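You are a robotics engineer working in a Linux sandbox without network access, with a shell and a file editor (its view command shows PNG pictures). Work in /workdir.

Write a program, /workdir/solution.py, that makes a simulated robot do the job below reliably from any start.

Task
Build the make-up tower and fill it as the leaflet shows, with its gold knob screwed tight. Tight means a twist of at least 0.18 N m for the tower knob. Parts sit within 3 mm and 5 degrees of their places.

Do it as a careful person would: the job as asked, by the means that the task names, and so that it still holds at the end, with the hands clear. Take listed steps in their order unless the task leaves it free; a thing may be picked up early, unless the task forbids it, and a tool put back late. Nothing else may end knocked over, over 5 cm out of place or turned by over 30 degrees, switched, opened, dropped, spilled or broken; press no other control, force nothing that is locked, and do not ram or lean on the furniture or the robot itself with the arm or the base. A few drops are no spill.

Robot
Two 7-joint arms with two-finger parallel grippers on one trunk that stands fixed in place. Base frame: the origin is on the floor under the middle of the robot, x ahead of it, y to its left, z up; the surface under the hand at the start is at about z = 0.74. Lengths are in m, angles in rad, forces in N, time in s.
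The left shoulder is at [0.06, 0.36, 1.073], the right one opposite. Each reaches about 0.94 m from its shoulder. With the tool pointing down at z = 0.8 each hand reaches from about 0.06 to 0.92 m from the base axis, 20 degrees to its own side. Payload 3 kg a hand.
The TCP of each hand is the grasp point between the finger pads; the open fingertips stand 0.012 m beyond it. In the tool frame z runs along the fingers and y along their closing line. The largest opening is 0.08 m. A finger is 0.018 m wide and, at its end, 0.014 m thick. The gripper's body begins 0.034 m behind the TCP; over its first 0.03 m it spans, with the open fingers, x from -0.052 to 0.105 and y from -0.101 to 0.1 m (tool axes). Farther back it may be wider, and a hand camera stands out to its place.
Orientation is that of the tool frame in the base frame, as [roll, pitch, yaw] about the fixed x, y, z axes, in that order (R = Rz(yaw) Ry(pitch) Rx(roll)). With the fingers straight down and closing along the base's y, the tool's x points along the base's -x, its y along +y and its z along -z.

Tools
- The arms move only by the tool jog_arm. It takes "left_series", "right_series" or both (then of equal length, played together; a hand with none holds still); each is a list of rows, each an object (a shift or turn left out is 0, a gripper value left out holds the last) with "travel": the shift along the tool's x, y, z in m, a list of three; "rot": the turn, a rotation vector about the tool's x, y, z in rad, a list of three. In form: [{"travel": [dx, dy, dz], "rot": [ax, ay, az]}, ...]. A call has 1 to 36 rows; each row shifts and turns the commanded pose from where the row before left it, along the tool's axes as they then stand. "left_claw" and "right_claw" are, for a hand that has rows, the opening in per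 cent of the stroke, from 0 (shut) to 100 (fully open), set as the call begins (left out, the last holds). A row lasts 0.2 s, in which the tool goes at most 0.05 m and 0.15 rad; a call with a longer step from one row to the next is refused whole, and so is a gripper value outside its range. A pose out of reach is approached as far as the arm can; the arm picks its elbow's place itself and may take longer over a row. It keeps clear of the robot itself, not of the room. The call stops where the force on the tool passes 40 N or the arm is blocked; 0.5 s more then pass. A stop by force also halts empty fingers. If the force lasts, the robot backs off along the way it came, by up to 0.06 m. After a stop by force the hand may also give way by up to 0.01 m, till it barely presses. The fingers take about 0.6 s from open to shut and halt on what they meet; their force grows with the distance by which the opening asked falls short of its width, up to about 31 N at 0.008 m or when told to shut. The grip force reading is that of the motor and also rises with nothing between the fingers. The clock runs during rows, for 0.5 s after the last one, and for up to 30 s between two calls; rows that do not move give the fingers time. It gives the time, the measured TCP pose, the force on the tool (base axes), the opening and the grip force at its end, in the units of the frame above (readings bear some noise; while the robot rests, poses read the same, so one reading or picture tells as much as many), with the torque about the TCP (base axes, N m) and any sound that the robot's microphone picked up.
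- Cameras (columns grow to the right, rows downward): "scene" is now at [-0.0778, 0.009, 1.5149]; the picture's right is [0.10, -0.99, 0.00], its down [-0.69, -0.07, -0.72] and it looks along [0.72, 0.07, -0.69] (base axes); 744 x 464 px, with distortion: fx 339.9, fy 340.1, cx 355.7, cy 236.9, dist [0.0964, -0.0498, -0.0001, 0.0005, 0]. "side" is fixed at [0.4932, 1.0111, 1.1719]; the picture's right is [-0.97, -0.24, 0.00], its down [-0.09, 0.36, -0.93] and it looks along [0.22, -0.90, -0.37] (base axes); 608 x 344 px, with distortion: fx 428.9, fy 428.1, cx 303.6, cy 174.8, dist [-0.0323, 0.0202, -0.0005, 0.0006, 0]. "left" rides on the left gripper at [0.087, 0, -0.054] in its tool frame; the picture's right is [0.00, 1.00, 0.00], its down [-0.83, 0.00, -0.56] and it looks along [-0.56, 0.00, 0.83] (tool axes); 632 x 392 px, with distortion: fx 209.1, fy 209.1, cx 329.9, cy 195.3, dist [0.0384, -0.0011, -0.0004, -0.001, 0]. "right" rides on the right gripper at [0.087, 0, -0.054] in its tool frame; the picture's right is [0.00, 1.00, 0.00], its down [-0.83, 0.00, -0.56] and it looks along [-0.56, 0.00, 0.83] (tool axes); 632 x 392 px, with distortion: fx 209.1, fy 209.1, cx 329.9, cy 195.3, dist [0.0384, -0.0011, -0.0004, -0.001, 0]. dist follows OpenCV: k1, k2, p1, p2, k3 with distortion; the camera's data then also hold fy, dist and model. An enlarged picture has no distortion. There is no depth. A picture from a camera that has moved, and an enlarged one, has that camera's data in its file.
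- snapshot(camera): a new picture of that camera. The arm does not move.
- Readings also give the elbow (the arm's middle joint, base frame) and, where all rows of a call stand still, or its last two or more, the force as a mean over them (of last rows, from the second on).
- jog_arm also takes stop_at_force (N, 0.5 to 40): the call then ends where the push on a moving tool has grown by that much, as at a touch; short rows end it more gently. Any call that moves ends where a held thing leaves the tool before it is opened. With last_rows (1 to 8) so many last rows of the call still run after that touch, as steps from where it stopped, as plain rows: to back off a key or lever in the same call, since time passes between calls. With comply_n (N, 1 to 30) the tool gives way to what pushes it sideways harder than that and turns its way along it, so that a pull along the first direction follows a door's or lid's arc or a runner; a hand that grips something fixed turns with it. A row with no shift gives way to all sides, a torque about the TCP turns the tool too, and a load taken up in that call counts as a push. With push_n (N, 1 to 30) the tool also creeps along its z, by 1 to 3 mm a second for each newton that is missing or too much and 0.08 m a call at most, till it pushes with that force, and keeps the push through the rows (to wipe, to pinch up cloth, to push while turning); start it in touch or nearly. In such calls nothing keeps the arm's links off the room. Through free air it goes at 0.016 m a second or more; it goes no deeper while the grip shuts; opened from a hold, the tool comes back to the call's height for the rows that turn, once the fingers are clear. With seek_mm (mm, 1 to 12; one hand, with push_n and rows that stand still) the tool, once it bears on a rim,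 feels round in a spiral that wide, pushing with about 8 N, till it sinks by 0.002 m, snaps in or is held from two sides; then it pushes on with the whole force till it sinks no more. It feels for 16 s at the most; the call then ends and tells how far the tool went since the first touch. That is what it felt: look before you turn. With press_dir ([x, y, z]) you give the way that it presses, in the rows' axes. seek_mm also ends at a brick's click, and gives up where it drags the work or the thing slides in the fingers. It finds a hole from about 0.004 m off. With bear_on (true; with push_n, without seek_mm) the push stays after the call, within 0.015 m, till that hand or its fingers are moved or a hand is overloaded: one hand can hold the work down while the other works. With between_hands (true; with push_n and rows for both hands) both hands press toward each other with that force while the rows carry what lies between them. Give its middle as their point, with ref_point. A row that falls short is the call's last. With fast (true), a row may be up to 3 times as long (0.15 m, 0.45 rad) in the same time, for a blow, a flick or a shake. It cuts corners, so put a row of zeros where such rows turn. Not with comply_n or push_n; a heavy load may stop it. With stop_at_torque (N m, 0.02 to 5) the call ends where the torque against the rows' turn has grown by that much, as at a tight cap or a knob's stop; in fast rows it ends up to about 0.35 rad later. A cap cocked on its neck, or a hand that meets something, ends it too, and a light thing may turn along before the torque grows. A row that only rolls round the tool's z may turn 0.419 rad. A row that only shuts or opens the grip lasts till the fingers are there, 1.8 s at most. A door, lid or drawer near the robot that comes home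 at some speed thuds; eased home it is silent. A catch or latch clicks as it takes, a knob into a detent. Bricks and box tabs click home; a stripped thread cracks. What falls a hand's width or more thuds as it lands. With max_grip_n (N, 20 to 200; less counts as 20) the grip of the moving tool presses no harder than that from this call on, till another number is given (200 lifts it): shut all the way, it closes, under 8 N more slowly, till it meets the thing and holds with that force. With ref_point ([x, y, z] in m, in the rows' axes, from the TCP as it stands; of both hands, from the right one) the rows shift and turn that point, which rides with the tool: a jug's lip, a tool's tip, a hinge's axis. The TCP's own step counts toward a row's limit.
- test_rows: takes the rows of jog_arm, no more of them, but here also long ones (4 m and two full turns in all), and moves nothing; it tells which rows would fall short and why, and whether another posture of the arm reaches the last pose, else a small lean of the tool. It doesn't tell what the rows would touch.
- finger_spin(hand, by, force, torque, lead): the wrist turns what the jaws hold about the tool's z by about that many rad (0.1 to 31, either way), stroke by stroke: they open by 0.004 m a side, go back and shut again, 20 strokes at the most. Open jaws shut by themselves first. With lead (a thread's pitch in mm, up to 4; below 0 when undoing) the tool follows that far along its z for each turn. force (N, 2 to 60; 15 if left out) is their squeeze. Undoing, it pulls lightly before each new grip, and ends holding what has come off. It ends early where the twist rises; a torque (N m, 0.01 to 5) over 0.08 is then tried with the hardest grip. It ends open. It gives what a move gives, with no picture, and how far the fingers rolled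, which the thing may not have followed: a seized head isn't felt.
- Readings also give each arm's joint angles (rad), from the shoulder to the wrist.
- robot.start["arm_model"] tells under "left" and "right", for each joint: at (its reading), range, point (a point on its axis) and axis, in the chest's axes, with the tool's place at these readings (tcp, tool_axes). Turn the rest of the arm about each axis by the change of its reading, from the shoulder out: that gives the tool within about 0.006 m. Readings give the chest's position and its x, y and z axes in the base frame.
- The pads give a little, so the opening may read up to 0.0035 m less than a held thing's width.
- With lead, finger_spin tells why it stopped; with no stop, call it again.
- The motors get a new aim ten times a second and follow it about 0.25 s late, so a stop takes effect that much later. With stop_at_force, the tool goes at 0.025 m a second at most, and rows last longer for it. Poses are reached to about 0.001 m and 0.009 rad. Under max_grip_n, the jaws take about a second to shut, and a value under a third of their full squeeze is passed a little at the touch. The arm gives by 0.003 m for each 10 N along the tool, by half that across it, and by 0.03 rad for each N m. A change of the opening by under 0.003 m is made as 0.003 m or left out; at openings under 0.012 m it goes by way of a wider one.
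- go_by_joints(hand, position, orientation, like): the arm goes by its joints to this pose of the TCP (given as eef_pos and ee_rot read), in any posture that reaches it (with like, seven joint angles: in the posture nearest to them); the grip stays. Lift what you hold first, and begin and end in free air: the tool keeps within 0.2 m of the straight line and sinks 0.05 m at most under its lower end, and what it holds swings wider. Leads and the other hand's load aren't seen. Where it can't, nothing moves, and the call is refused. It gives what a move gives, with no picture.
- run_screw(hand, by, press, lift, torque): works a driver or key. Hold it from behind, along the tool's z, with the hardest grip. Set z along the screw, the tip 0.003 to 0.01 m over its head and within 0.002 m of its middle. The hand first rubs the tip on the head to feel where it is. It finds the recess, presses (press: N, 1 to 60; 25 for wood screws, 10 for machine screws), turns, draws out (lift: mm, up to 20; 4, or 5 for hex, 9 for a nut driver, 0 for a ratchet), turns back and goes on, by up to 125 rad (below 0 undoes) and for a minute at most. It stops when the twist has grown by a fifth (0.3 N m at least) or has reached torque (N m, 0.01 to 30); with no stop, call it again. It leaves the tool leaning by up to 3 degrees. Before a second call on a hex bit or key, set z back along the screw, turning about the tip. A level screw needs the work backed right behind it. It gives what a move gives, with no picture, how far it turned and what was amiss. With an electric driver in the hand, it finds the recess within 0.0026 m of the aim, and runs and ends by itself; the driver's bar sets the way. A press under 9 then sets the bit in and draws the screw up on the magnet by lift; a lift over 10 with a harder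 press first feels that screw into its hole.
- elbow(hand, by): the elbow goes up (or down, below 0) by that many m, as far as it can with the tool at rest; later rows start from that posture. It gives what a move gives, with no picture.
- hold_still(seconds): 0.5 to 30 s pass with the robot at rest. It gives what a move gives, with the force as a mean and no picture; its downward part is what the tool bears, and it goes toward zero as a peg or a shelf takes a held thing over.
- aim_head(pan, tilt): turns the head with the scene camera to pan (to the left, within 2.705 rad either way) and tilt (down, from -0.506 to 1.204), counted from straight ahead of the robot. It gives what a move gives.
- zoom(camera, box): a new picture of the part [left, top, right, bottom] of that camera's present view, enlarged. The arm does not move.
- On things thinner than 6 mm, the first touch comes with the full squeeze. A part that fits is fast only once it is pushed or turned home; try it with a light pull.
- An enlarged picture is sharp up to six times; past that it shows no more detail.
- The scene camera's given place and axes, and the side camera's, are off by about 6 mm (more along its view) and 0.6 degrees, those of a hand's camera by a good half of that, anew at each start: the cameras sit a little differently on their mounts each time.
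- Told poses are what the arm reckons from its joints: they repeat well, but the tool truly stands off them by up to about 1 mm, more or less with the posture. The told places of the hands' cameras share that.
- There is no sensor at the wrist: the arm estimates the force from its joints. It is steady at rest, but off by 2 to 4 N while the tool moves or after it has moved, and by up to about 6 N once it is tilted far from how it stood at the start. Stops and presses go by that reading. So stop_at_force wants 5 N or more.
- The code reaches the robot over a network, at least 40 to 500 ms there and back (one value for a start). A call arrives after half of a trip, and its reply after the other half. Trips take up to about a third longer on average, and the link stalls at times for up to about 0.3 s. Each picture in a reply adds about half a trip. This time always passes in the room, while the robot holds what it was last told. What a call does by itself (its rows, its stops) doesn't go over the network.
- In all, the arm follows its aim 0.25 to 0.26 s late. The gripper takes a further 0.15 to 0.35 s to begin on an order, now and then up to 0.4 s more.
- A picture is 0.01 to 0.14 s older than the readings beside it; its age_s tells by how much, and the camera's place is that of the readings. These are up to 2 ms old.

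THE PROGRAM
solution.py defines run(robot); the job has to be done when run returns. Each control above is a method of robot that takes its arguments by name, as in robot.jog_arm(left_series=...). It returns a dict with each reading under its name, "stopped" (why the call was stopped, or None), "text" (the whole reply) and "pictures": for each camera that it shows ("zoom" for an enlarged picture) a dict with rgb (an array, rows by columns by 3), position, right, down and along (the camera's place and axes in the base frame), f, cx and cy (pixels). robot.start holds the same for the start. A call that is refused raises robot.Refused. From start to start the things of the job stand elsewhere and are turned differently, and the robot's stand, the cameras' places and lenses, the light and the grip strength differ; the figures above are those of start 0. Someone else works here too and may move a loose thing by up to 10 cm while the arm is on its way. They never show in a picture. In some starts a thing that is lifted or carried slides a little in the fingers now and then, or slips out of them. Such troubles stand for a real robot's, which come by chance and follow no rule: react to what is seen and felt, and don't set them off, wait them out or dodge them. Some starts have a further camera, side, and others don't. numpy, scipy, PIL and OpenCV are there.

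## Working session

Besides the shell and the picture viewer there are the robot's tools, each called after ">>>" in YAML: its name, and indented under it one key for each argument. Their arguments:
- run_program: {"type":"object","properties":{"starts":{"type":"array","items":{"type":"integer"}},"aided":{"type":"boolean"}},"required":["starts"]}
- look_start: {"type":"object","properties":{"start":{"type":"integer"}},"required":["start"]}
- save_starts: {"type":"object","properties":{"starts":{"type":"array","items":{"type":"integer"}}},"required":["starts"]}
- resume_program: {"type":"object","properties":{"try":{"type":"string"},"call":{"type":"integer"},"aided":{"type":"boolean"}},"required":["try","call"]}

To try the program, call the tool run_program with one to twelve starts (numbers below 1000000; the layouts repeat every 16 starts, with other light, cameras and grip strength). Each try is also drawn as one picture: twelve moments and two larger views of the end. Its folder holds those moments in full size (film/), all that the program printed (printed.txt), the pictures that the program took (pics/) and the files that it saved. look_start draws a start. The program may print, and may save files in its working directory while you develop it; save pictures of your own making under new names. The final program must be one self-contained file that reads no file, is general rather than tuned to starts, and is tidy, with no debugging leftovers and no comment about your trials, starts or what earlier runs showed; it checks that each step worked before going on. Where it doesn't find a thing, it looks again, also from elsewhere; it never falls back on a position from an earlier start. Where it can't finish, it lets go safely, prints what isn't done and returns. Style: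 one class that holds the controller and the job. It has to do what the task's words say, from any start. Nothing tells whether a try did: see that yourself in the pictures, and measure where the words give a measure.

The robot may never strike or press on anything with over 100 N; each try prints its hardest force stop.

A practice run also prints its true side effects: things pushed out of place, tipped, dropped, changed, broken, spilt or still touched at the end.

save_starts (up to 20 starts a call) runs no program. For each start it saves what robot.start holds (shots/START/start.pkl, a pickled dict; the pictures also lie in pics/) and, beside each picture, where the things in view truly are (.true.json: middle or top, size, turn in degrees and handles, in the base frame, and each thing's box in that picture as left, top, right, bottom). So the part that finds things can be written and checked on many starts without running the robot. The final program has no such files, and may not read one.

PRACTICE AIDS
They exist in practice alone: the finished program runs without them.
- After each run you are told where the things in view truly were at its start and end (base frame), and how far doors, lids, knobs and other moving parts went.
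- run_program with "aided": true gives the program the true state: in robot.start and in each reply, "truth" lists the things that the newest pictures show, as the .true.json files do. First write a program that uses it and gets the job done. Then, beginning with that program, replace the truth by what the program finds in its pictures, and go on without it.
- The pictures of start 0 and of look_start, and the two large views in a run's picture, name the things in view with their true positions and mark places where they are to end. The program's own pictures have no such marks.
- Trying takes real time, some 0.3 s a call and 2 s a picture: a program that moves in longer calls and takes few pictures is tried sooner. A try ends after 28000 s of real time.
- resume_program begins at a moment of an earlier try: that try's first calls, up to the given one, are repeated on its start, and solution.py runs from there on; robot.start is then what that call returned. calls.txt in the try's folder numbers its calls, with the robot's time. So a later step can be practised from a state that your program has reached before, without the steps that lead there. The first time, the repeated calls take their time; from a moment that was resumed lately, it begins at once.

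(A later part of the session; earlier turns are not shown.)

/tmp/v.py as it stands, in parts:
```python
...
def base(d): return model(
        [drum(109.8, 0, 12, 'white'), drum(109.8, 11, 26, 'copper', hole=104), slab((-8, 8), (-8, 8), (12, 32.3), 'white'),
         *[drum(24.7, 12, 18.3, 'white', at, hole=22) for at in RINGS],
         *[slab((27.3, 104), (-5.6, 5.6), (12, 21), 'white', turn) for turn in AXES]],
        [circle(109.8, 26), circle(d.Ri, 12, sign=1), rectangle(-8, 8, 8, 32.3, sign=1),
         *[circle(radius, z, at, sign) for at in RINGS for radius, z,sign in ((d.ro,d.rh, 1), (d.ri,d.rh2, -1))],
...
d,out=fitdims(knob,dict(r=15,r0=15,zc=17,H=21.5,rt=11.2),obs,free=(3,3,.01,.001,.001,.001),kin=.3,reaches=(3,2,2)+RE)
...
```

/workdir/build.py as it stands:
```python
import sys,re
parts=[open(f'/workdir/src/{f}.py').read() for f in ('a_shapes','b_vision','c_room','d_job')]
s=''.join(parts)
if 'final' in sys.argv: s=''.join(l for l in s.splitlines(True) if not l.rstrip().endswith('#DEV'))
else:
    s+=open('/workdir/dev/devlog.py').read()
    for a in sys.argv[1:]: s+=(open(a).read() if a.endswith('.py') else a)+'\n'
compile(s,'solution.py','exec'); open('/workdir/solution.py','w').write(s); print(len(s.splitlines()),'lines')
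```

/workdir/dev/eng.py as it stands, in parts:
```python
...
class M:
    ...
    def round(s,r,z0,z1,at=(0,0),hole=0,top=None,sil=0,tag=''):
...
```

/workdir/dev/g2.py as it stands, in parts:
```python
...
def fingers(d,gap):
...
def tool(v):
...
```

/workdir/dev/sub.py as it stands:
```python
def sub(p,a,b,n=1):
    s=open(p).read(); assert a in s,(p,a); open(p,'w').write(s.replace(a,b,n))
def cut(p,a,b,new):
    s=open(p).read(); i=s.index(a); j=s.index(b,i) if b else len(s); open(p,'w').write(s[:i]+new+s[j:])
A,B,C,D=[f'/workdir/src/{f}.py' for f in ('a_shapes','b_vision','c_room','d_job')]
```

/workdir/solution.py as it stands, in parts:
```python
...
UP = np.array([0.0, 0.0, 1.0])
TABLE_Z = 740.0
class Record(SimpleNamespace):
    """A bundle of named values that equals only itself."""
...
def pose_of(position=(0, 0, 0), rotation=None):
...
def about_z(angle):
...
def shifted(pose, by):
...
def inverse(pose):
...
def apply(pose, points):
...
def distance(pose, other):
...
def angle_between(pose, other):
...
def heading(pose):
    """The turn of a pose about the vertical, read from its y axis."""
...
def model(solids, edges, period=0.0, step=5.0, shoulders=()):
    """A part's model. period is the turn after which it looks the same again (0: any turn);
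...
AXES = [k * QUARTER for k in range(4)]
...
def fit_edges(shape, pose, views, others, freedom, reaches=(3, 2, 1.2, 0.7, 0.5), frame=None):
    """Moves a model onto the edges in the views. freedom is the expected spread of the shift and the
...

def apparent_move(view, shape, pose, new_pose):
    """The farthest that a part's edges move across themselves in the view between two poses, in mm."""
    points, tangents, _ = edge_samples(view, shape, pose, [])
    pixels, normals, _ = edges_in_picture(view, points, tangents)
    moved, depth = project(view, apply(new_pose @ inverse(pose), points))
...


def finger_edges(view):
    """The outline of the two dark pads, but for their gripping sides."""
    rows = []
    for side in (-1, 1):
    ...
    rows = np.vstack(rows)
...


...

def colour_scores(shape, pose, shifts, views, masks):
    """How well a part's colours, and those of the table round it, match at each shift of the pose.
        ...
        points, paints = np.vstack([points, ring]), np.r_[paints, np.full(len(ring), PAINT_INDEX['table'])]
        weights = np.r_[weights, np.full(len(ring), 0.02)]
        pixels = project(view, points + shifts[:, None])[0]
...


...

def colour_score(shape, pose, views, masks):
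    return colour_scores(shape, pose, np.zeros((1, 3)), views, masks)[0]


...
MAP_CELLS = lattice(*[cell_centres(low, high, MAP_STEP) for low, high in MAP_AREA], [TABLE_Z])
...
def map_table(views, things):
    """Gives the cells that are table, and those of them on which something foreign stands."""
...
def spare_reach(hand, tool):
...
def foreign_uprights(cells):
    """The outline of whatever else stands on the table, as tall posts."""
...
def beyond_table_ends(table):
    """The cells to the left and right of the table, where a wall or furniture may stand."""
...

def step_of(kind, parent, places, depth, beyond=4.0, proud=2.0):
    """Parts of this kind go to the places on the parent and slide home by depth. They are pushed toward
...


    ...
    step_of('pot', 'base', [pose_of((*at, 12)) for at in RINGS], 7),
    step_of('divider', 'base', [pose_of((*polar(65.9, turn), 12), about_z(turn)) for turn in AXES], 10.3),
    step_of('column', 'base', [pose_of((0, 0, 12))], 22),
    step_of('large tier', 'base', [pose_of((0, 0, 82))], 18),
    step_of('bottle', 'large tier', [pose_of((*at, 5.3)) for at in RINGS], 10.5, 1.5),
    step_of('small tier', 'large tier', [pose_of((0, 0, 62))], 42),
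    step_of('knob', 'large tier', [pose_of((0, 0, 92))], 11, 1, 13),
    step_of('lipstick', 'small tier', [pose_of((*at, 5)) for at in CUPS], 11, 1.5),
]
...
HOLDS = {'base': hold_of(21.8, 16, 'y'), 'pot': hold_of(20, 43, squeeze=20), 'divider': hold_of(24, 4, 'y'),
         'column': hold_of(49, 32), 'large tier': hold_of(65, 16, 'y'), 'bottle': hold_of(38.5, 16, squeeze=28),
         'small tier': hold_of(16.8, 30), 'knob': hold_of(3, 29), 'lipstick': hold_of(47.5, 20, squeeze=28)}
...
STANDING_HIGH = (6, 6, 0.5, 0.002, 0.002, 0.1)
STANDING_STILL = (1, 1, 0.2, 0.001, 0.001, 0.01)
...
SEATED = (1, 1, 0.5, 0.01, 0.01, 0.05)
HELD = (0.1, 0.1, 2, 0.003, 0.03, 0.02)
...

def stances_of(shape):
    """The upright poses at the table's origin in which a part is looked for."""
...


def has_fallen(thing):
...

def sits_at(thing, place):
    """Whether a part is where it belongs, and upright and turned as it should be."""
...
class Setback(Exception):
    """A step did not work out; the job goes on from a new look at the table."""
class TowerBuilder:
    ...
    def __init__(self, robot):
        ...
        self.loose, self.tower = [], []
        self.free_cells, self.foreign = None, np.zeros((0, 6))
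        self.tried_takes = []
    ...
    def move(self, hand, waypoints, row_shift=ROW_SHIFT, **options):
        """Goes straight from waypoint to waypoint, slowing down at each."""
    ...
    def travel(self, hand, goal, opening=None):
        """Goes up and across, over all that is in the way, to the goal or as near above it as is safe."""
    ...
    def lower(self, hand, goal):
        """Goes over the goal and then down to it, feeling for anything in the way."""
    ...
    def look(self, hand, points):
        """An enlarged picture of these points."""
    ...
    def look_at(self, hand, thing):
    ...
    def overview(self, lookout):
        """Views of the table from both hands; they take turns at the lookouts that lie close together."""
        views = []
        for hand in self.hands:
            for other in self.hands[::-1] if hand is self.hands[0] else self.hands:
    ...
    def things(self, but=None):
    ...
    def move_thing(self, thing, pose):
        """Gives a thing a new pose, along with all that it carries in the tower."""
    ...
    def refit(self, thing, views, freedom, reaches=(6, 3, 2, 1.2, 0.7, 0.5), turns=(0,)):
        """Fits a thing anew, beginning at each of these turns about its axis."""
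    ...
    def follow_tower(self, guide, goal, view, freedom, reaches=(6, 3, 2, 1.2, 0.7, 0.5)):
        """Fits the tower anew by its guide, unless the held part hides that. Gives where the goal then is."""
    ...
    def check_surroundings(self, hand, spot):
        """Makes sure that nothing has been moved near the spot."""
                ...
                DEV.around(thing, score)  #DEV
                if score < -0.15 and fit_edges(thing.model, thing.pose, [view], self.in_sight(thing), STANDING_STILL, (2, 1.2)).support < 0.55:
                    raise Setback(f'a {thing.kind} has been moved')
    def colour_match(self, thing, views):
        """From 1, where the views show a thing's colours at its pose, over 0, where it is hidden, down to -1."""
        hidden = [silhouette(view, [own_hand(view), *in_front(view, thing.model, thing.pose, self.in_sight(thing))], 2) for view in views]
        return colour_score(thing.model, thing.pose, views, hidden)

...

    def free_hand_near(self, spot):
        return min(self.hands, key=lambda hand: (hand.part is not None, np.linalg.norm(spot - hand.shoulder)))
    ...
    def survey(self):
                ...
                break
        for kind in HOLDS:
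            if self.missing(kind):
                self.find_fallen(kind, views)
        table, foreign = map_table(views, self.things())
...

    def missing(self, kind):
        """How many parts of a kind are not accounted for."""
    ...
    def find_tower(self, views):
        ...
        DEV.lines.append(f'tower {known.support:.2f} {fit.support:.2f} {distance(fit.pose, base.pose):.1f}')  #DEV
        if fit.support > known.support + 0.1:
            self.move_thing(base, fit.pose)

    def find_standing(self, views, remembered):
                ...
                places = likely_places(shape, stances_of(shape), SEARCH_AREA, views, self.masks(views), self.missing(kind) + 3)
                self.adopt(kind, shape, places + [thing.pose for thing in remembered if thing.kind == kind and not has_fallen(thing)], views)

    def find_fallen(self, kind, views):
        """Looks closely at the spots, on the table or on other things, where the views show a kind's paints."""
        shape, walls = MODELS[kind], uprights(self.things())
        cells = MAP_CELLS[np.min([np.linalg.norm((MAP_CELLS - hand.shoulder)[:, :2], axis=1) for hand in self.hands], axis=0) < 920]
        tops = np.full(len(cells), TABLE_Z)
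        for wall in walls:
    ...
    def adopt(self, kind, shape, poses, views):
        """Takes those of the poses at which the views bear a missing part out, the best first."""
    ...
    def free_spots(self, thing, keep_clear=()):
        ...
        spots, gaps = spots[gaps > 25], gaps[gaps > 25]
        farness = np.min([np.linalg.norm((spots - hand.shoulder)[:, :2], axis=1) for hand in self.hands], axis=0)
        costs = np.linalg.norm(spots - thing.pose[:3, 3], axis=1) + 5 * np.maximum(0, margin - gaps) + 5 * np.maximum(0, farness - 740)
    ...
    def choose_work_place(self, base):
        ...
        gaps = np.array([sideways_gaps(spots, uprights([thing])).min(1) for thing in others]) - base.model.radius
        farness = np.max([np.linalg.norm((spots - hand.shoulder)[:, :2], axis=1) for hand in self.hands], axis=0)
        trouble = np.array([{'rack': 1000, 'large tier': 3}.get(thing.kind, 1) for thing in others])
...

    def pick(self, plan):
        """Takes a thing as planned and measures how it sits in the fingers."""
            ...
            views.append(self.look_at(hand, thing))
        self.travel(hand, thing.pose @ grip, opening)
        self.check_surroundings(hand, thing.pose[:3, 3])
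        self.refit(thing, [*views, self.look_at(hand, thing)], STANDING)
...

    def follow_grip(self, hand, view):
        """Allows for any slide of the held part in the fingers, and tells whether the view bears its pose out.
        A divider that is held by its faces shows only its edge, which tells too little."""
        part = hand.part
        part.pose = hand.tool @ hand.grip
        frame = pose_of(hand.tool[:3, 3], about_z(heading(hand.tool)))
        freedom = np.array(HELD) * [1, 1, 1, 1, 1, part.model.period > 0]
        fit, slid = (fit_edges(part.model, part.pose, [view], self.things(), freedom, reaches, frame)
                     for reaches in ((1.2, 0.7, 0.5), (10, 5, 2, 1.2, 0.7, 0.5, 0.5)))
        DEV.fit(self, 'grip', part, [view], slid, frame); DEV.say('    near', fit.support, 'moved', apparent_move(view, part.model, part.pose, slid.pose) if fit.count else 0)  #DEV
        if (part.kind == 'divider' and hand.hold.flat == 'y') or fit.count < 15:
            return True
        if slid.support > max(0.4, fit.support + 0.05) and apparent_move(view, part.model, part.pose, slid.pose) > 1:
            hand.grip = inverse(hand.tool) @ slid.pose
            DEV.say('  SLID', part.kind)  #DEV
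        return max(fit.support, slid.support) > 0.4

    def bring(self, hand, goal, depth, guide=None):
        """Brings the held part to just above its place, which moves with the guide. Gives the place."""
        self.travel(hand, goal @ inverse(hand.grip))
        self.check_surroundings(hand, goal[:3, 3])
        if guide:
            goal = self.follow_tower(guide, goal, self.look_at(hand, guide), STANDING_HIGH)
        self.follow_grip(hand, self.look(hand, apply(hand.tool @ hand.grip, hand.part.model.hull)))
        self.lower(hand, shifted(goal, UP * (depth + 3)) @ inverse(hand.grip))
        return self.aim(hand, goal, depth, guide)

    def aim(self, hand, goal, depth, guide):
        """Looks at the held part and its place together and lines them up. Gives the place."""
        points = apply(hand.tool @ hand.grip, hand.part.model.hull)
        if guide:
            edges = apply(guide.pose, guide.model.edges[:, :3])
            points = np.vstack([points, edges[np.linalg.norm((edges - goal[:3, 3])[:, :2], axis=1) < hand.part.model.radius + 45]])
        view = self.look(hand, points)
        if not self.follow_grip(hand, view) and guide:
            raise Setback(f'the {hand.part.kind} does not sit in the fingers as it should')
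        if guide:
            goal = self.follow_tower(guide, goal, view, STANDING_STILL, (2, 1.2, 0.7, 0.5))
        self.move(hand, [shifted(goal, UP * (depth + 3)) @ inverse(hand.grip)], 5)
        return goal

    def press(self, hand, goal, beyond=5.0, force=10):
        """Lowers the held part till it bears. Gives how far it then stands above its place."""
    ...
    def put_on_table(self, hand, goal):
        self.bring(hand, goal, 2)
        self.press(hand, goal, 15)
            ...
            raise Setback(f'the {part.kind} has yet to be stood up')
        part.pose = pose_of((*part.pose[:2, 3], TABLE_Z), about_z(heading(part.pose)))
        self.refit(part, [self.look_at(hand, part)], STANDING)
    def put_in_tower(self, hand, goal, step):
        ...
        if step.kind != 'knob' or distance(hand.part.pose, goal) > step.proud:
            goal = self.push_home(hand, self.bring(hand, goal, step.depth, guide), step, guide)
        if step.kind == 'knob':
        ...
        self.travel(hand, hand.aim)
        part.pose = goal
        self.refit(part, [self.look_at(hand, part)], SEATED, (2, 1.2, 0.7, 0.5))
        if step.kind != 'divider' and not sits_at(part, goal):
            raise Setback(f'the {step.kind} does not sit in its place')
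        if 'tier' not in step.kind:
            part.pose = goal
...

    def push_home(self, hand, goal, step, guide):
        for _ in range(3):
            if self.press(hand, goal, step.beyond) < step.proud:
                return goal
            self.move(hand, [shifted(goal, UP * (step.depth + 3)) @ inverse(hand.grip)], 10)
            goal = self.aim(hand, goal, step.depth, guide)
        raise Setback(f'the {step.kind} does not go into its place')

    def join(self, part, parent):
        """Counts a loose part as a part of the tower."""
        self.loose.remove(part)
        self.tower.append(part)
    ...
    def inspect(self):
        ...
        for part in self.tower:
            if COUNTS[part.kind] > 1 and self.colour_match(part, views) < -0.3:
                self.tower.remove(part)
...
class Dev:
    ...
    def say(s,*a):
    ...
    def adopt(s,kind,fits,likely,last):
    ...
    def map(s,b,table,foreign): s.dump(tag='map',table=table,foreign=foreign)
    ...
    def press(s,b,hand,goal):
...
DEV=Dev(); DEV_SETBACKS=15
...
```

```bash
cd /workdir; cp -r src bak/src_017b; python - <<'E'
exec(open('dev/sub.py').read())
# grip following
cut(D,'''    def follow_grip(self''','''    def press(self''','''    def follow_grip(self, hand, view):
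        """Allows for any slide of the held part in the fingers, and tells whether the view bears its pose out.
        They flatten a pot a little. A divider that is held by its faces shows only its edge, which tells too little."""
        part, others = hand.part, self.things()
        part.pose = hand.tool @ hand.grip
        pose = hand.tool @ np.diag([1, 0.96 if part.kind == 'pot' else 1, 1, 1]) @ hand.grip
        frame = pose_of(hand.tool[:3, 3], about_z(heading(hand.tool)))
        freedom = np.array(HELD) * [1, 1, 1, 1, 1, part.model.period > 0]
        fit = fit_edges(part.model, pose, [view], others, freedom, (1.2, 0.7, 0.5), frame)
        DEV.fit(self, 'grip', Record(**{**vars(part), 'pose': pose}), [view], fit, frame)  #DEV
        if shows_edge_only(part, hand.hold) or fit.count < 15 or fit.support > 0.85:
            return True
        starts = [(0, (10, 5, 2, 1.2, 0.7, 0.5, 0.5)), *[(slide, (1.2, 0.7, 0.5)) for slide in np.arange(-4.5, 14, 1.5)]]
        slid = max((fit_edges(part.model, shifted(pose, -UP * slide), [view], others, freedom, reaches, frame)
                    for slide, reaches in starts), key=lambda fit: fit.support)
        DEV.fit(self, 'slid', Record(**{**vars(part), 'pose': pose}), [view], slid, frame)  #DEV
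        if slid.support > max(0.4, fit.support + 0.12):
            hand.grip = inverse(hand.tool) @ slid.pose @ inverse(pose) @ part.pose
            DEV.say('  SLID', part.kind)  #DEV
        return slid.support > 0.4

    def bring(self, hand, goal, hover, guide=None):
        """Brings the held part to hover over its place, which moves with the guide. Gives the place."""
        self.travel(hand, goal @ inverse(hand.grip))
        self.check_surroundings(hand, goal[:3, 3])
        if guide:
            goal = self.follow_tower(guide, goal, self.look_at(hand, guide), STANDING_HIGH)
        self.follow_grip(hand, self.look(hand, apply(hand.tool @ hand.grip, hand.part.model.hull)))
        self.lower(hand, shifted(goal, UP * hover) @ inverse(hand.grip))
        return self.aim(hand, goal, hover, guide)

    def aim(self, hand, goal, hover, guide):
        """Looks at the held part and its place together and lines them up. Gives the place."""
        points = apply(hand.tool @ hand.grip, hand.part.model.hull)
        if guide:
            edges = apply(guide.pose, guide.model.edges[:, :3])
            points = np.vstack([points, edges[np.linalg.norm((edges - goal[:3, 3])[:, :2], axis=1) < hand.part.model.radius + 45]])
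        view = self.look(hand, points)
        if not self.follow_grip(hand, view) and guide:
            raise Setback(f'the {hand.part.kind} does not sit in the fingers as it should')
        if guide:
            goal = self.follow_tower(guide, goal, view, STANDING_STILL, (2, 1.2, 0.7, 0.5))
        self.move(hand, [shifted(goal, UP * hover) @ inverse(hand.grip)], 5)
        return goal

''')
cut(B,'def apparent_move','def finger_edges','')
sub(D,'self.bring(hand, goal, 2)','self.bring(hand, goal, 14 if shows_edge_only(hand.part, hand.hold) else 5)')
sub(D,'self.bring(hand, goal, step.depth, guide)','self.bring(hand, goal, step.hover, guide)')
cut(D,'''        part.pose = goal
        self.refit(part, [self.look_at(hand, part)], SEATED''','''        if 'tier' not in step.kind:''','''        part.pose = goal
        self.refit(part, [self.look_at(hand, part), *self.side_views(hand, part, hand.aim)], SEATED, (2, 1.2, 0.7, 0.5))
        if not sits_at(part, goal):
            raise Setback(f'the {step.kind} does not sit in its place')
''')
cut(D,'''    def push_home''','''    def join''','''    def push_home(self, hand, goal, step, guide):
        """Tries a few times to push the held part into its place. One that keeps stopping
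        part of the way in is home as well, but has slid in the fingers."""
        for tries_left in (2, 1, 0):
            if self.press(hand, goal, step.beyond) < (step.proud if tries_left else max(step.proud, step.depth - 3)):
                return goal
            self.move(hand, [shifted(goal, UP * step.hover) @ inverse(hand.grip)], 10)
            goal = self.aim(hand, goal, step.hover, guide)
        raise Setback(f'the {step.kind} does not go into its place')

''')
cut(D,'''        views = []
        if thing.kind == 'divider' and''','''        self.travel(hand, thing.pose @ grip, opening)
        self.check''','''        views = self.side_views(hand, thing, thing.pose @ grip)
''')
sub(D,'''    def pick(self, plan):''','''    def side_views(self, hand, thing, tool):
        """A view from beside this tool pose, if from there the thing shows only its edge."""
        if not shows_edge_only(thing, hand.hold):
            return []
        sides = [tool @ pose_of((0, aside, 0)) for aside in (-70, 70)]
        self.travel(hand, max(sides, key=lambda side: spare_reach(hand, side)), hand.hold.opening)
        return [self.look_at(hand, thing)]

    def pick(self, plan):''')
sub(C,'''def sits_at(''','''def shows_edge_only(thing, hold):
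    """Whether the camera of a hand that takes this hold sees a thing edge on."""
    return thing.kind == 'divider' and hold.flat == 'y'


def sits_at(''')
cut(C,'def step_of','STEPS = ','''def step_of(kind, parent, places, depth, hover=None, beyond=4.0, proud=2.0):
    """Parts of this kind go to the places on the parent and slide home by depth. They are lined up at the
    height hover and pushed toward a point beyond their place, and may then stand proud of it by so much."""
    return Record(kind=kind, parent=parent, places=places, depth=depth, hover=hover or depth + 3, beyond=beyond, proud=proud)


''')
sub(C,'for turn in AXES], 10.3)','for turn in AXES], 10.3, hover=21)')
sub(C,'10.5, 1.5)','10.5, beyond=1.5)'); sub(C,'11, 1, 13)','11, beyond=1, proud=13)'); sub(C,'11, 1.5)','11, beyond=1.5)')
# colour match without halo
sub(B,'''def colour_scores(shape, pose, shifts, views, masks):''','''def colour_scores(shape, pose, shifts, views, masks, halo_weight=0.02):''')
sub(B,'np.full(len(ring), 0.02)','np.full(len(ring), halo_weight)')
sub(B,'''def colour_score(shape, pose, views, masks):
    return colour_scores(shape, pose, np.zeros((1, 3)), views, masks)[0]''','''def colour_score(shape, pose, views, masks, **options):
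    return colour_scores(shape, pose, np.zeros((1, 3)), views, masks, **options)[0]''')
sub(D,'return colour_score(thing.model, thing.pose, views, hidden)','return colour_score(thing.model, thing.pose, views, hidden, halo_weight=0)')
sub(D,'if score < -0.15 and','if score < -0.4 and')
sub(D,'self.colour_match(part, views) < -0.3','self.colour_match(part, views) < -0.5')
# tower and map
sub(D,'''        if fit.support > known.support + 0.1:
            self.move_thing(base, fit.pose)''','''        if fit.support > known.support + 0.1 and (distance(fit.pose, base.pose) > 4 or angle_between(fit.pose, base.pose) > 0.05):
            self.move_thing(base, on_table(fit.pose))''')
sub(C,'''def stances_of(''','''def on_table(pose):
    """A pose stood upright on the table."""
    return pose_of((*pose[:2, 3], TABLE_Z), about_z(heading(pose)))


def stances_of(''')
sub(D,"part.pose = pose_of((*part.pose[:2, 3], TABLE_Z), about_z(heading(part.pose)))","part.pose = on_table(part.pose)")
sub(D,'''                self.adopt(kind, shape, places + [thing.pose for thing in remembered if thing.kind == kind and not has_fallen(thing)], views)''',
'''                known = [thing.pose for thing in remembered if thing.kind == kind and not has_fallen(thing)]
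                self.adopt(kind, shape, places + [on_table(pose) if pose[2, 3] < TABLE_Z + 5 else pose for pose in known], views)''')
cut(D,'''        for kind in HOLDS:
            if self.missing(kind):
                self.find_fallen''','''    def missing''','''        if self.table is None:
            self.map_out(views)
        for kind in HOLDS:
            if self.missing(kind):
                self.find_fallen(kind, views)
        self.map_out(views)

    def map_out(self, views):
        self.table, foreign = map_table(views, self.things())
        self.free_cells = self.table & ~foreign
        self.foreign = foreign_uprights(foreign | beyond_table_ends(self.table))
        DEV.map(self, self.table, foreign)  #DEV

''')
sub(D,"self.free_cells, self.foreign = None, np.zeros((0, 6))","self.table, self.free_cells, self.foreign = None, None, np.zeros((0, 6))")
sub(D,'''        cells = MAP_CELLS[np.min([np.linalg.norm((MAP_CELLS - hand.shoulder)[:, :2], axis=1) for hand in self.hands], axis=0) < 920]
''','''        cells = MAP_CELLS[self.table.ravel() & (self.distances_from_shoulders(MAP_CELLS).min(0) < 920)]
''')
sub(D,"farness = np.min([np.linalg.norm((spots - hand.shoulder)[:, :2], axis=1) for hand in self.hands], axis=0)","farness = self.distances_from_shoulders(spots).min(0)")
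sub(D,"farness = np.max([np.linalg.norm((spots - hand.shoulder)[:, :2], axis=1) for hand in self.hands], axis=0)","farness = self.distances_from_shoulders(spots).max(0)")
sub(D,'''    def free_hand_near(''','''    def distances_from_shoulders(self, spots):
        return np.array([np.linalg.norm((spots - hand.shoulder)[:, :2], axis=1) for hand in self.hands])

    def free_hand_near(''')
E
python build.py; python -c "
import ast,sys
src=open('/workdir/solution.py').read(); t=ast.parse(src)
import builtins
names={n.id for n in ast.walk(t) if isinstance(n,ast.Name) and isinstance(n.ctx,ast.Load)}
defs={n.id for n in ast.walk(t) if isinstance(n,ast.Name) and not isinstance(n.ctx,ast.Load)}|{n.name for n in ast.walk(t) if isinstance(n,(ast.FunctionDef,ast.ClassDef))}|{a.arg for n in ast.walk(t) if isinstance(n,ast.arguments) for a in n.args+[x for x in (n.vararg,n.kwarg) if x]}
print(names-defs-set(dir(builtins)))"
```

```text
1968 lines
{'np', 'pickle', 'SimpleNamespace', 'cKDTree', 'cv2', 'Rotation', 'product', 'time'}
```

>>> run_program:
  starts: [34,38,39,44]

```text
start 34: the program ran to its end; ended at 1157 s after 627 calls; force stops 0; side effects: none; picture: runs/020_start34/film.png
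truly, at the start (base frame, m): tower base middle [0.76, 0.053, 0.757], turned -78.0 degrees; cream pot middle [0.586, 0.017, 0.76], turned 168.0 degrees; divider middle [0.655, 0.51, 0.771], turned 15.0 degrees; cream pot middle [0.586, 0.16, 0.76], turned -4.0 degrees; divider middle [0.664, 0.476, 0.771], turned 15.0 degrees; cream pot middle [0.652, 0.307, 0.76], turned -98.0 degrees; divider middle [0.673, 0.442, 0.771], turned 15.0 degrees; cream pot middle [0.662, 0.234, 0.76], turned -74.0 degrees; divider middle [0.682, 0.408, 0.771], turned 15.0 degrees; tower column middle [0.783, -0.332, 0.784], turned -59.0 degrees; large tier middle [0.855, 0.305, 0.791], turned -93.0 degrees; small tier middle [0.903, -0.192, 0.755], turned 82.0 degrees; serum bottle middle [0.656, -0.147, 0.767], turned 36.0 degrees; black lipstick middle [0.732, -0.312, 0.774], turned 25.0 degrees; serum bottle middle [0.783, -0.396, 0.767], turned 172.0 degrees; black lipstick middle [0.58, -0.077, 0.774], turned 152.0 degrees
truly, at the end (base frame, m): tower base middle [0.673, 0.032, 0.757], turned -90.0 degrees; cream pot middle [0.625, 0.079, 0.772], turned -163.0 degrees; divider middle [0.673, -0.034, 0.775], turned -90.0 degrees; cream pot middle [0.626, -0.014, 0.772], turned -49.0 degrees; divider middle [0.673, 0.098, 0.775], turned -90.0 degrees; cream pot middle [0.719, 0.079, 0.772], turned 171.0 degrees; divider middle [0.738, 0.032, 0.775], turned 0.0 degrees; cream pot middle [0.719, -0.013, 0.772], turned -58.0 degrees; divider middle [0.607, 0.032, 0.775], turned 0.0 degrees; tower column middle [0.673, 0.033, 0.796], turned -2.0 degrees; large tier middle [0.673, 0.033, 0.873], turned -180.0 degrees; small tier middle [0.673, 0.033, 0.899], turned -180.0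 degrees; serum bottle middle [0.626, -0.014, 0.854], turned 156.0 degrees; black lipstick middle [0.673, -0.002, 0.923], turned 71.0 degrees; serum bottle middle [0.719, -0.014, 0.854], turned 127.0 degrees; black lipstick middle [0.638, 0.032, 0.923], turned 107.0 degrees
The tower is built and filled, and its knob is tight.

start 38: the program ran to its end; ended at 1140 s after 674 calls; force stops 0; side effects: none; picture: runs/020_start38/film.png
truly, at the start (base frame, m): tower base middle [0.786, 0.076, 0.757], turned -100.0 degrees; cream pot middle [0.598, 0.266, 0.76], turned 73.0 degrees; divider middle [0.62, 0.559, 0.771], turned 32.0 degrees; cream pot middle [0.586, 0.018, 0.76], turned 100.0 degrees; divider middle [0.639, 0.529, 0.771], turned 32.0 degrees; cream pot middle [0.8, 0.494, 0.76], turned -145.0 degrees; divider middle [0.657, 0.499, 0.771], turned 32.0 degrees; cream pot middle [0.708, 0.29, 0.76], turned -63.0 degrees; divider middle [0.676, 0.47, 0.771], turned 32.0 degrees; tower column middle [0.926, -0.266, 0.784], turned 31.0 degrees; large tier middle [0.844, 0.312, 0.791], turned -88.0 degrees; small tier middle [0.894, -0.138, 0.755], turned -7.0 degrees; serum bottle middle [0.777, -0.201, 0.767], turned -20.0 degrees; black lipstick middle [0.591, 0.08, 0.774], turned 53.0 degrees; serum bottle middle [0.721, -0.11, 0.767], turned 31.0 degrees; black lipstick middle [0.867, -0.299, 0.774], turned 97.0 degrees
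truly, at the end (base frame, m): tower base middle [0.658, 0.033, 0.757], turned -90.0 degrees; cream pot middle [0.611, -0.014, 0.772], turned -2.0 degrees; divider middle [0.658, -0.033, 0.775], turned -90.0 degrees; cream pot middle [0.612, 0.079, 0.772], turned -165.0 degrees; divider middle [0.658, 0.099, 0.775], turned -90.0 degrees; cream pot middle [0.704, -0.015, 0.772], turned -160.0 degrees; divider middle [0.723, 0.032, 0.775], turned 0.0 degrees; cream pot middle [0.705, 0.08, 0.772], turned -169.0 degrees; divider middle [0.591, 0.033, 0.775], turned -1.0 degrees; tower column middle [0.658, 0.033, 0.796], turned -3.0 degrees; large tier middle [0.658, 0.033, 0.873], turned 179.0 degrees; small tier middle [0.658, 0.033, 0.899], turned 89.0 degrees; serum bottle middle [0.704, -0.014, 0.854], turned -81.0 degrees; black lipstick middle [0.658, -0.001, 0.923], turned 37.0 degrees; serum bottle middle [0.705, 0.079, 0.854], turned -1.0 degrees; black lipstick middle [0.623, 0.034, 0.923], turned 81.0 degrees
Setback: the pot has slipped out of the fingers.
The tower is built and filled, and its knob is tight.

start 39: the program ran to its end; ended at 1225 s after 652 calls; force stops 0; side effects: none; picture: runs/020_start39/film.png
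truly, at the start (base frame, m): tower base middle [0.769, 0.129, 0.757], turned -87.0 degrees; cream pot middle [0.618, 0.394, 0.76], turned -115.0 degrees; divider middle [0.642, 0.568, 0.771], turned 14.0 degrees; cream pot middle [0.575, 0.309, 0.76], turned -71.0 degrees; divider middle [0.651, 0.534, 0.771], turned 14.0 degrees; cream pot middle [0.801, 0.33, 0.76], turned -89.0 degrees; divider middle [0.659, 0.5, 0.771], turned 14.0 degrees; cream pot middle [0.706, 0.305, 0.76], turned -47.0 degrees; divider middle [0.667, 0.466, 0.771], turned 14.0 degrees; tower column middle [0.595, 0.109, 0.784], turned -68.0 degrees; large tier middle [0.944, 0.491, 0.791], turned 110.0 degrees; small tier middle [0.876, -0.107, 0.755], turned -64.0 degrees; serum bottle middle [0.853, -0.341, 0.767], turned 139.0 degrees; black lipstick middle [0.645, -0.051, 0.774], turned -3.0 degrees; serum bottle middle [0.696, -0.315, 0.767], turned 159.0 degrees; black lipstick middle [0.712, -0.194, 0.774], turned 125.0 degrees
truly, at the end (base frame, m): tower base middle [0.658, 0.092, 0.757], turned -90.0 degrees; cream pot middle [0.705, 0.045, 0.772], turned -116.0 degrees; divider middle [0.658, 0.026, 0.775], turned -90.0 degrees; cream pot middle [0.706, 0.139, 0.772], turned -161.0 degrees; divider middle [0.658, 0.158, 0.775], turned -90.0 degrees; cream pot middle [0.611, 0.139, 0.772], turned -89.0 degrees; divider middle [0.723, 0.092, 0.775], turned 0.0 degrees; cream pot middle [0.611, 0.046, 0.772], turned -137.0 degrees; divider middle [0.591, 0.093, 0.775], turned 0.0 degrees; tower column middle [0.658, 0.093, 0.796], turned -91.0 degrees; large tier middle [0.657, 0.093, 0.873], turned 0.0 degrees; small tier middle [0.657, 0.093, 0.899], turned -90.0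 degrees; serum bottle middle [0.703, 0.139, 0.854], turned 124.0 degrees; black lipstick middle [0.691, 0.093, 0.923], turned -79.0 degrees; serum bottle middle [0.704, 0.046, 0.854], turned 115.0 degrees; black lipstick middle [0.622, 0.093, 0.923], turned 65.0 degrees
Not done: the tiers are turned against the base.

start 44: the program ran to its end; ended at 1812 s after 988 calls; force stops 0; side effects: none; picture: runs/020_start44/film.png
truly, at the start (base frame, m): tower base middle [0.811, 0.016, 0.757], turned -89.0 degrees; cream pot middle [0.648, 0.519, 0.76], turned 27.0 degrees; divider middle [0.74, 0.539, 0.771], turned -1.0 degrees; cream pot middle [0.598, 0.215, 0.76], turned -67.0 degrees; divider middle [0.739, 0.504, 0.771], turned -1.0 degrees; cream pot middle [0.605, 0.432, 0.76], turned 51.0 degrees; divider middle [0.738, 0.469, 0.771], turned -1.0 degrees; cream pot middle [0.631, 0.128, 0.76], turned -76.0 degrees; divider middle [0.737, 0.434, 0.771], turned -1.0 degrees; tower column middle [0.745, -0.152, 0.784], turned 148.0 degrees; large tier middle [0.84, 0.306, 0.791], turned 89.0 degrees; small tier middle [0.903, -0.234, 0.755], turned -88.0 degrees; serum bottle middle [0.674, -0.226, 0.767], turned -90.0 degrees; black lipstick middle [0.733, -0.341, 0.774], turned -99.0 degrees; serum bottle middle [0.868, -0.401, 0.767], turned -98.0 degrees; black lipstick middle [0.821, -0.22, 0.774], turned -6.0 degrees
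truly, at the end (base frame, m): tower base middle [0.672, 0.007, 0.757], turned 180.0 degrees; cream pot middle [0.626, 0.054, 0.772], turned 11.0 degrees; divider middle [0.672, -0.058, 0.775], turned -91.0 degrees; cream pot middle [0.625, -0.04, 0.772], turned -143.0 degrees; divider middle [0.673, 0.074, 0.775], turned -90.0 degrees; cream pot middle [0.718, -0.04, 0.772], turned 51.0 degrees; divider middle [0.607, 0.007, 0.775], turned 0.0 degrees; cream pot middle [0.719, 0.053, 0.772], turned -136.0 degrees; divider middle [0.738, 0.006, 0.775], turned -1.0 degrees; tower column middle [0.672, 0.007, 0.796], turned -1.0 degrees; large tier middle [0.672, 0.008, 0.873], turned 89.0 degrees; small tier middle [0.672, 0.008, 0.899], turned -1.0 degrees; serum bottle middle [0.718, -0.04, 0.854], turned -167.0 degrees; black lipstick middle [0.637, 0.008, 0.923], turned 113.0 degrees; serum bottle middle [0.719, 0.054, 0.854], turned -11.0 degrees; black lipstick middle [0.672, 0.042, 0.923], turned 24.0 degrees
Setback: the column has slipped out of the fingers.
Setback: the column has yet to be stood up.
Setback: the lipstick has slipped out of the fingers.
The tower is built and filled, and its knob is tight.
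```

```bash
cd /workdir; python dev/dg.py 020; grep -h "elbow" runs/020_*/log.txt | cut -c1-170 | head -24; grep -c "elbow before" runs/020_*/log.txt; grep -h "NOTE inspect" runs/020_*/log.txt
```

```text
start34  potL. basL. potL. potL. potR. potL. divL(1.2) divL. divL. divL. colR. larL~0.2. botR. botR. botR. botR. smaR~0.6. knoR(8.0) sp18 sp15 sp3 tw[-3.21 -3.13] tw[ 0.1 -0.33] lipR. lipR. lipR. lipR~0.2. tw[-0.16 -0.86] min kno-15
start38  potL~0.2
  !55 the pot has slipped out of the fingers potL. lipL. basL. potL. potL. potL. potL. divL(1.2) divL. divL. divL. colR~0.6. larL~0.2. botR. botR. botR. botR. smaR~0.6<SLID@492>. knoR(7.7) sp18 sp15 sp4 tw[-4.71 -4.32] tw[-1.48 0.35] lipR. lipL. lipR. lipR~0.2. tw[ 0.17 -0.44] min kno-8
start39  colL. basL. potL. potL. potL. potL. divL. divL. divL. divL(1.4) colR. larL~0.8. botR. botR. botR(-1.3) botR~0.2. smaR~0.6. knoR(8.9) sp18 sp15 sp5 tw[-4.94 -4.19] tw[0.74 0.89] lipR. lipR. lipR. lipR~0.2. tw[0.46 9.42] min kno-26
start44  potL. lipL. basL~0.4. potL. potL. potL. potL. divL. divL. divL. divL. colR
  !329 the column has slipped out of the fingers [F385 col 730,-158,756 z0.0 0.83/0.77] botR. botR. colR{1.6>1.6,0.3>0.3}.
  !448 the column has yet to be stood up [F502 col 778,-237,755 z0.0 0.80/0.88] colR{1.6>0.0,0.8>0.8}. colR. larL. botR. botR. botR. botR~0.2<SLID@656>. lipR. smaR~0.4. lipR. knoR(8.0) sp18 sp15 sp4 tw[-5.15 -5.1 ] tw[ 0.12 -1.05] lipR. lipL. lipR. lipR
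  !871 the lipstick has slipped out of the fingers [F925 lip 672,-488,750 z-0.0 0.84/0.66] lipR{1.6>0.0,0.8>0.8}. lipR. tw[-0.06 -0.21] min kno-15
[20 28]   elbow before l [ 342.  334. 1236.] [-0.07  0.83  0.6   1.53 -0.73  0.62 -2.69] [-0.23  0.05  0.75] 
[21 29]   elbow after l [ 327.  296. 1250.] [ 0.14  0.75  0.33  1.56 -0.41  0.54 -2.85] [-0.33 -0.15  0.15] 
[34 55]   elbow before r [ 347. -281. 1207.] [ 0.12  0.93  0.57  1.35 -0.69  0.69 -2.75] [-0.32 -0.18  0.4 ] 
[35 57]   elbow after r [ 327. -246. 1222.] [ 0.33  0.85  0.27  1.37 -0.34  0.61 -2.91] [-0.82  0.52  0.3 ] 
[45 89]   elbow before r [ -40. -422. 1378.] [ 0.33 -0.6  -0.32  2.42 -0.18  1.3   0.11] [ 0.22 -0.07 -0.5 ] 
[46 91]   elbow after r [ -40. -385. 1383.] [ 0.13 -0.57 -0.15  2.42 -0.08  1.29  0.02] [ 0.32  0.23 -0.4 ] 
[444 701]   elbow before r [ 300. -318. 1291.] [-0.02  0.62  0.61  1.7   0.32  0.66 -1.35] [-0.06  0.02  0.31] 
[445 702]   elbow after r [ 291. -301. 1296.] [ 0.1   0.58  0.47  1.69  0.45  0.68 -1.43] [ 0.14 -0.28  0.51] 
[495 936]   elbow before l [ 352.  297. 1206.] [ 0.06  0.94  0.59  1.35 -0.71  0.69 -2.74] [-0.85 -0.96  0.31] 
[496 938]   elbow after l [ 334.  262. 1222.] [ 0.26  0.85  0.3   1.37 -0.37  0.61 -2.9 ] [-1.35 -1.46  0.51] 
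[618 1135]   elbow before l [ 338.  291. 1229.] [ 0.09  0.85  0.55  1.34 -0.58  0.75 -2.81] [ 0.25 -0.64  0.3 ] 
[619 1136]   elbow after l [ 331.  279. 1236.] [ 0.17  0.81  0.43  1.35 -0.46  0.72 -2.87] [ 0.15 -0.34  0.6 ] 
[20 24]   elbow before l [ 349.  339. 1224.] [-0.09  0.87  0.58  1.46 -0.71  0.65 -2.71] [-0.48 -0.1   0.06] 
[21 26]   elbow after l [ 336.  303. 1239.] [ 0.11  0.79  0.32  1.48 -0.41  0.57 -2.86] [-0.38  0.1   0.06] 
[34 50]   elbow before r [ 346. -277. 1206.] [ 0.14  0.93  0.56  1.34 -0.68  0.69 -2.75] [0.21 0.53 0.1 ] 
[35 51]   elbow after r [ 323. -237. 1223.] [ 0.38  0.84  0.21  1.37 -0.28  0.6  -2.94] [-0.09  0.43 -0.2 ] 
[45 81]   elbow before r [ -37. -438. 1375.] [ 0.42 -0.61 -0.39  2.41 -0.23  1.31  0.16] [ 0.8  -0.29 -0.27] 
[46 82]   elbow after r [ -38. -409. 1381.] [ 0.27 -0.58 -0.27  2.41 -0.15  1.3   0.08] [ 1.    0.21 -0.07] 
[361 547]   elbow before r [ -36. -444. 1374.] [ 0.45 -0.62 -0.41  2.41 -0.24  1.32  0.17] [-0.4   0.61 -0.47] 
[362 548]   elbow after r [ -39. -411. 1380.] [ 0.28 -0.59 -0.27  2.42 -0.15  1.3   0.09] [-0.3   0.61 -0.57] 
[487 704]   elbow before r [ 296. -327. 1296.] [-0.08  0.61  0.68  1.76  0.28  0.61 -1.3 ] [-0.19  0.37  0.54] 
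[488 705]   elbow after r [ 285. -307. 1303.] [ 0.05  0.56  0.53  1.76  0.43  0.64 -1.4 ] [-0.29  0.57  0.34] 
[536 929]   elbow before l [ 329.  358. 1258.] [-0.16  0.75  0.58  1.58 -0.48  0.96 -1.49] [ 0.44 -0.42 -0.3 ] 
[537 930]   elbow after l [ 313.  309. 1273.] [ 0.13  0.66  0.22  1.6  -0.18  0.9  -1.66] [ 0.24 -0.92 -0.2 ] 
runs/020_start34/log.txt:6
runs/020_start38/log.txt:7
runs/020_start39/log.txt:14
runs/020_start44/log.txt:14
[621 1137] NOTE inspect bas56 pot0 pot0 pot0 pot0 div0 div0 div0 div0 col0 lar60 bot45 bot46 bot65 bot45 sma66 kno-15 lip37 lip8 lip17 lip46
[668 1121] NOTE inspect bas61 pot0 pot0 pot0 pot0 div0 div0 div0 div0 col0 lar64 bot45 bot44 bot62 bot42 sma63 kno-8 lip40 lip31 lip40 lip19
[646 1206] NOTE inspect bas56 pot0 pot0 pot0 pot0 div0 div0 div0 div0 col0 lar60 bot39 bot42 bot57 bot50 sma62 kno-26 lip13 lip0 lip49 lip29
[984 1796] NOTE inspect bas54 pot0 pot0 pot0 pot0 div0 div0 div0 div0 col0 lar59 bot42 bot43 bot67 bot43 sma68 kno-15 lip36 lip-14 lip13 lip6
```

```bash
cd /workdir; sed -i 's/017_\*/020_*/' dev/t14.py; python dev/t14.py; grep -h -B3 "NOTE twists" runs/020_start39/log.txt | cut -c1-150
```

```text
start34 table y -627.5 727.5 x 542.5 | -0.1/0.8 s0.76 n1350 min0.38 | -0.1/0.8 s0.77 n1348 min0.38 | -0.0/0.9 s0.75 n1356 min0.39
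start38 table y -582.5 777.5 x 542.5 | 1.2/0.7 s0.59 n1351 min0.29 | 1.1/1.1 s0.60 n1252 min0.27 | 1.1/0.8 s0.59 n1343 min0.30
start39 table y -537.5 822.5 x 542.5 | -0.0/0.9 s0.51 n1374 min0.26 | -0.1/0.9 s0.48 n1371 min0.25 | -0.1/0.9 s0.50 n1374 min0.25
start44 table y -637.5 727.5 x 542.5 | 0.2/0.6 s0.72 n1290 min0.33 | 0.1/0.5 s0.71 n1289 min0.34 | 0.2/0.7 s0.74 n1282 min0.32
[518 998]   refit base d [-1.17 -0.85  0.13] [-5.  5. 27.] z 740.14 sup 0.41 534
[518 998]   refit large tier d [ 0.79 -0.37  0.45] [  -1.    1. -102.] z 821.55 sup 0.50 634
[518 998]   refit small tier d [-0.63 -1.59  0.04] [ 5.  1. 13.] z 883.93 sup 0.75 255
[518 998] NOTE twists [-4.94 -4.19] base [658.29  91.42 740.14] -88.79
--
[538 1045]   refit base d [-0.62 -0.49  0.16] [-1.  5. -8.] z 740.30 sup 0.45 580
[538 1045]   refit large tier d [ 0.31 -0.12  0.14] [ 2. -2. 19.] z 821.84 sup 0.49 651
[538 1045]   refit small tier d [ 2.08 -0.23  0.35] [  1.  -3. -10.] z 884.57 sup 0.84 262
[538 1045] NOTE twists [0.74 0.89] base [659.05  91.64 740.3 ] -89.23
--
[646 1206]   refit base d [ 0.2  -0.14 -0.09] [ 2. -0. -5.] z 740.20 sup 0.49 611
[646 1206]   refit large tier d [ 0.29 -0.19  0.17] [-2. -2. -5.] z 821.92 sup 0.53 672
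[646 1206]   refit small tier d [-2.28 -0.22 -0.64] [ -1.   7. 180.] z 883.45 sup 0.63 138
[646 1206] NOTE twists [0.46 9.42] base [658.92  91.85 740.2 ] -89.50
```

```bash
cd /workdir; python - <<'E'
import glob,re,numpy as np
for f in sorted(glob.glob('runs/0[012]*/log.txt')):
    L=open(f).read().splitlines(); pick=None
    for i,l in enumerate(L):
        if ' PICK ' in l: pick=l; ip=i
        if 'SETBACK' in l and 'slipped' in l:
            j=L[i-1]; m=re.search(r'jog . (\d+) \[(.*?)\] err \[(.*?)\]',j)
            if not m: print(f,j); continue
            at=np.array(m[2].split(),float)+np.array(m[3].split(),float); p=re.search(r'PICK ([a-z ]+) (left|right) \[(.*?)\] -> \[(.*?)\]',pick)
            if p: print(f[5:17],p[1],'from',p[3],'to',p[4],'hand at',at.round(),re.findall(r'row \d+',j),'of',m[1])
E
grep -h "SLID" -B12 runs/020*/log.txt | grep -E "slid|SLID" | cut -c1-130
```

```text
016_start7/l lipstick from  713. -193.  740. to 664.  58. 888. hand at [ 711. -184.  885.] ['row 6'] of 14
016_start7/l lipstick from  642. -457.  740. to  782. -298.  740. hand at [ 641. -457.  871.] ['row 5'] of 12
016_start7/l lipstick from  782. -297.  740. to  622. -158.  740. hand at [ 622. -158.  836.] ['row 6'] of 10
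017_start33/ pot from 607. 177. 740. to 621.  34. 752. hand at [621.  46. 885.] ['row 12'] of 12
017_start33/ bottle from  705. -375.  741. to 716.  33. 827. hand at [ 706. -375.  866.] ['row 5'] of 17
017_start38/ divider from 676. 470. 748. to 591.  33. 752. hand at [668. 432. 892.] ['row 8'] of 18
017_start38/ knob from  685. -304.  739. to 656.  35. 914. hand at [ 677. -214.  869.] ['row 10'] of 19
017_start38/ knob from  678. -260.  741. to 656.  35. 914. hand at [ 678. -260.  834.] ['row 5'] of 15
017_start42/ bottle from  667. -188.  741. to 610.  14. 828. hand at [ 662. -171.  885.] ['row 7'] of 19
017_start44/ pot from 631. 126. 741. to 702. 198. 740. hand at [631. 127. 853.] ['row 4'] of 11
020_start38/ pot from 586.  17. 742. to 668. 208. 740. hand at [585.  18. 858.] ['row 5'] of 13
020_start44/ column from  746. -153.  742. to 671.   7. 752. hand at [ 744. -154.  915.] ['row 6'] of 16
020_start44/ lipstick from  678. -507.  740. to 638.   8. 889. hand at [ 678. -507.  876.] ['row 5'] of 20
[492 706]   slid small tier d [ 0.12 -0.04 -2.16] [ 1.  3. 56.] z 936.69 sup 0.82 256
[492 706]   SLID small tier
[656 1152]   slid bottle d [ 0.1  -0.01 -3.72] [ 1. -0. -0.] z 849.16 sup 0.93 139
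[656 1152]   SLID bottle
```

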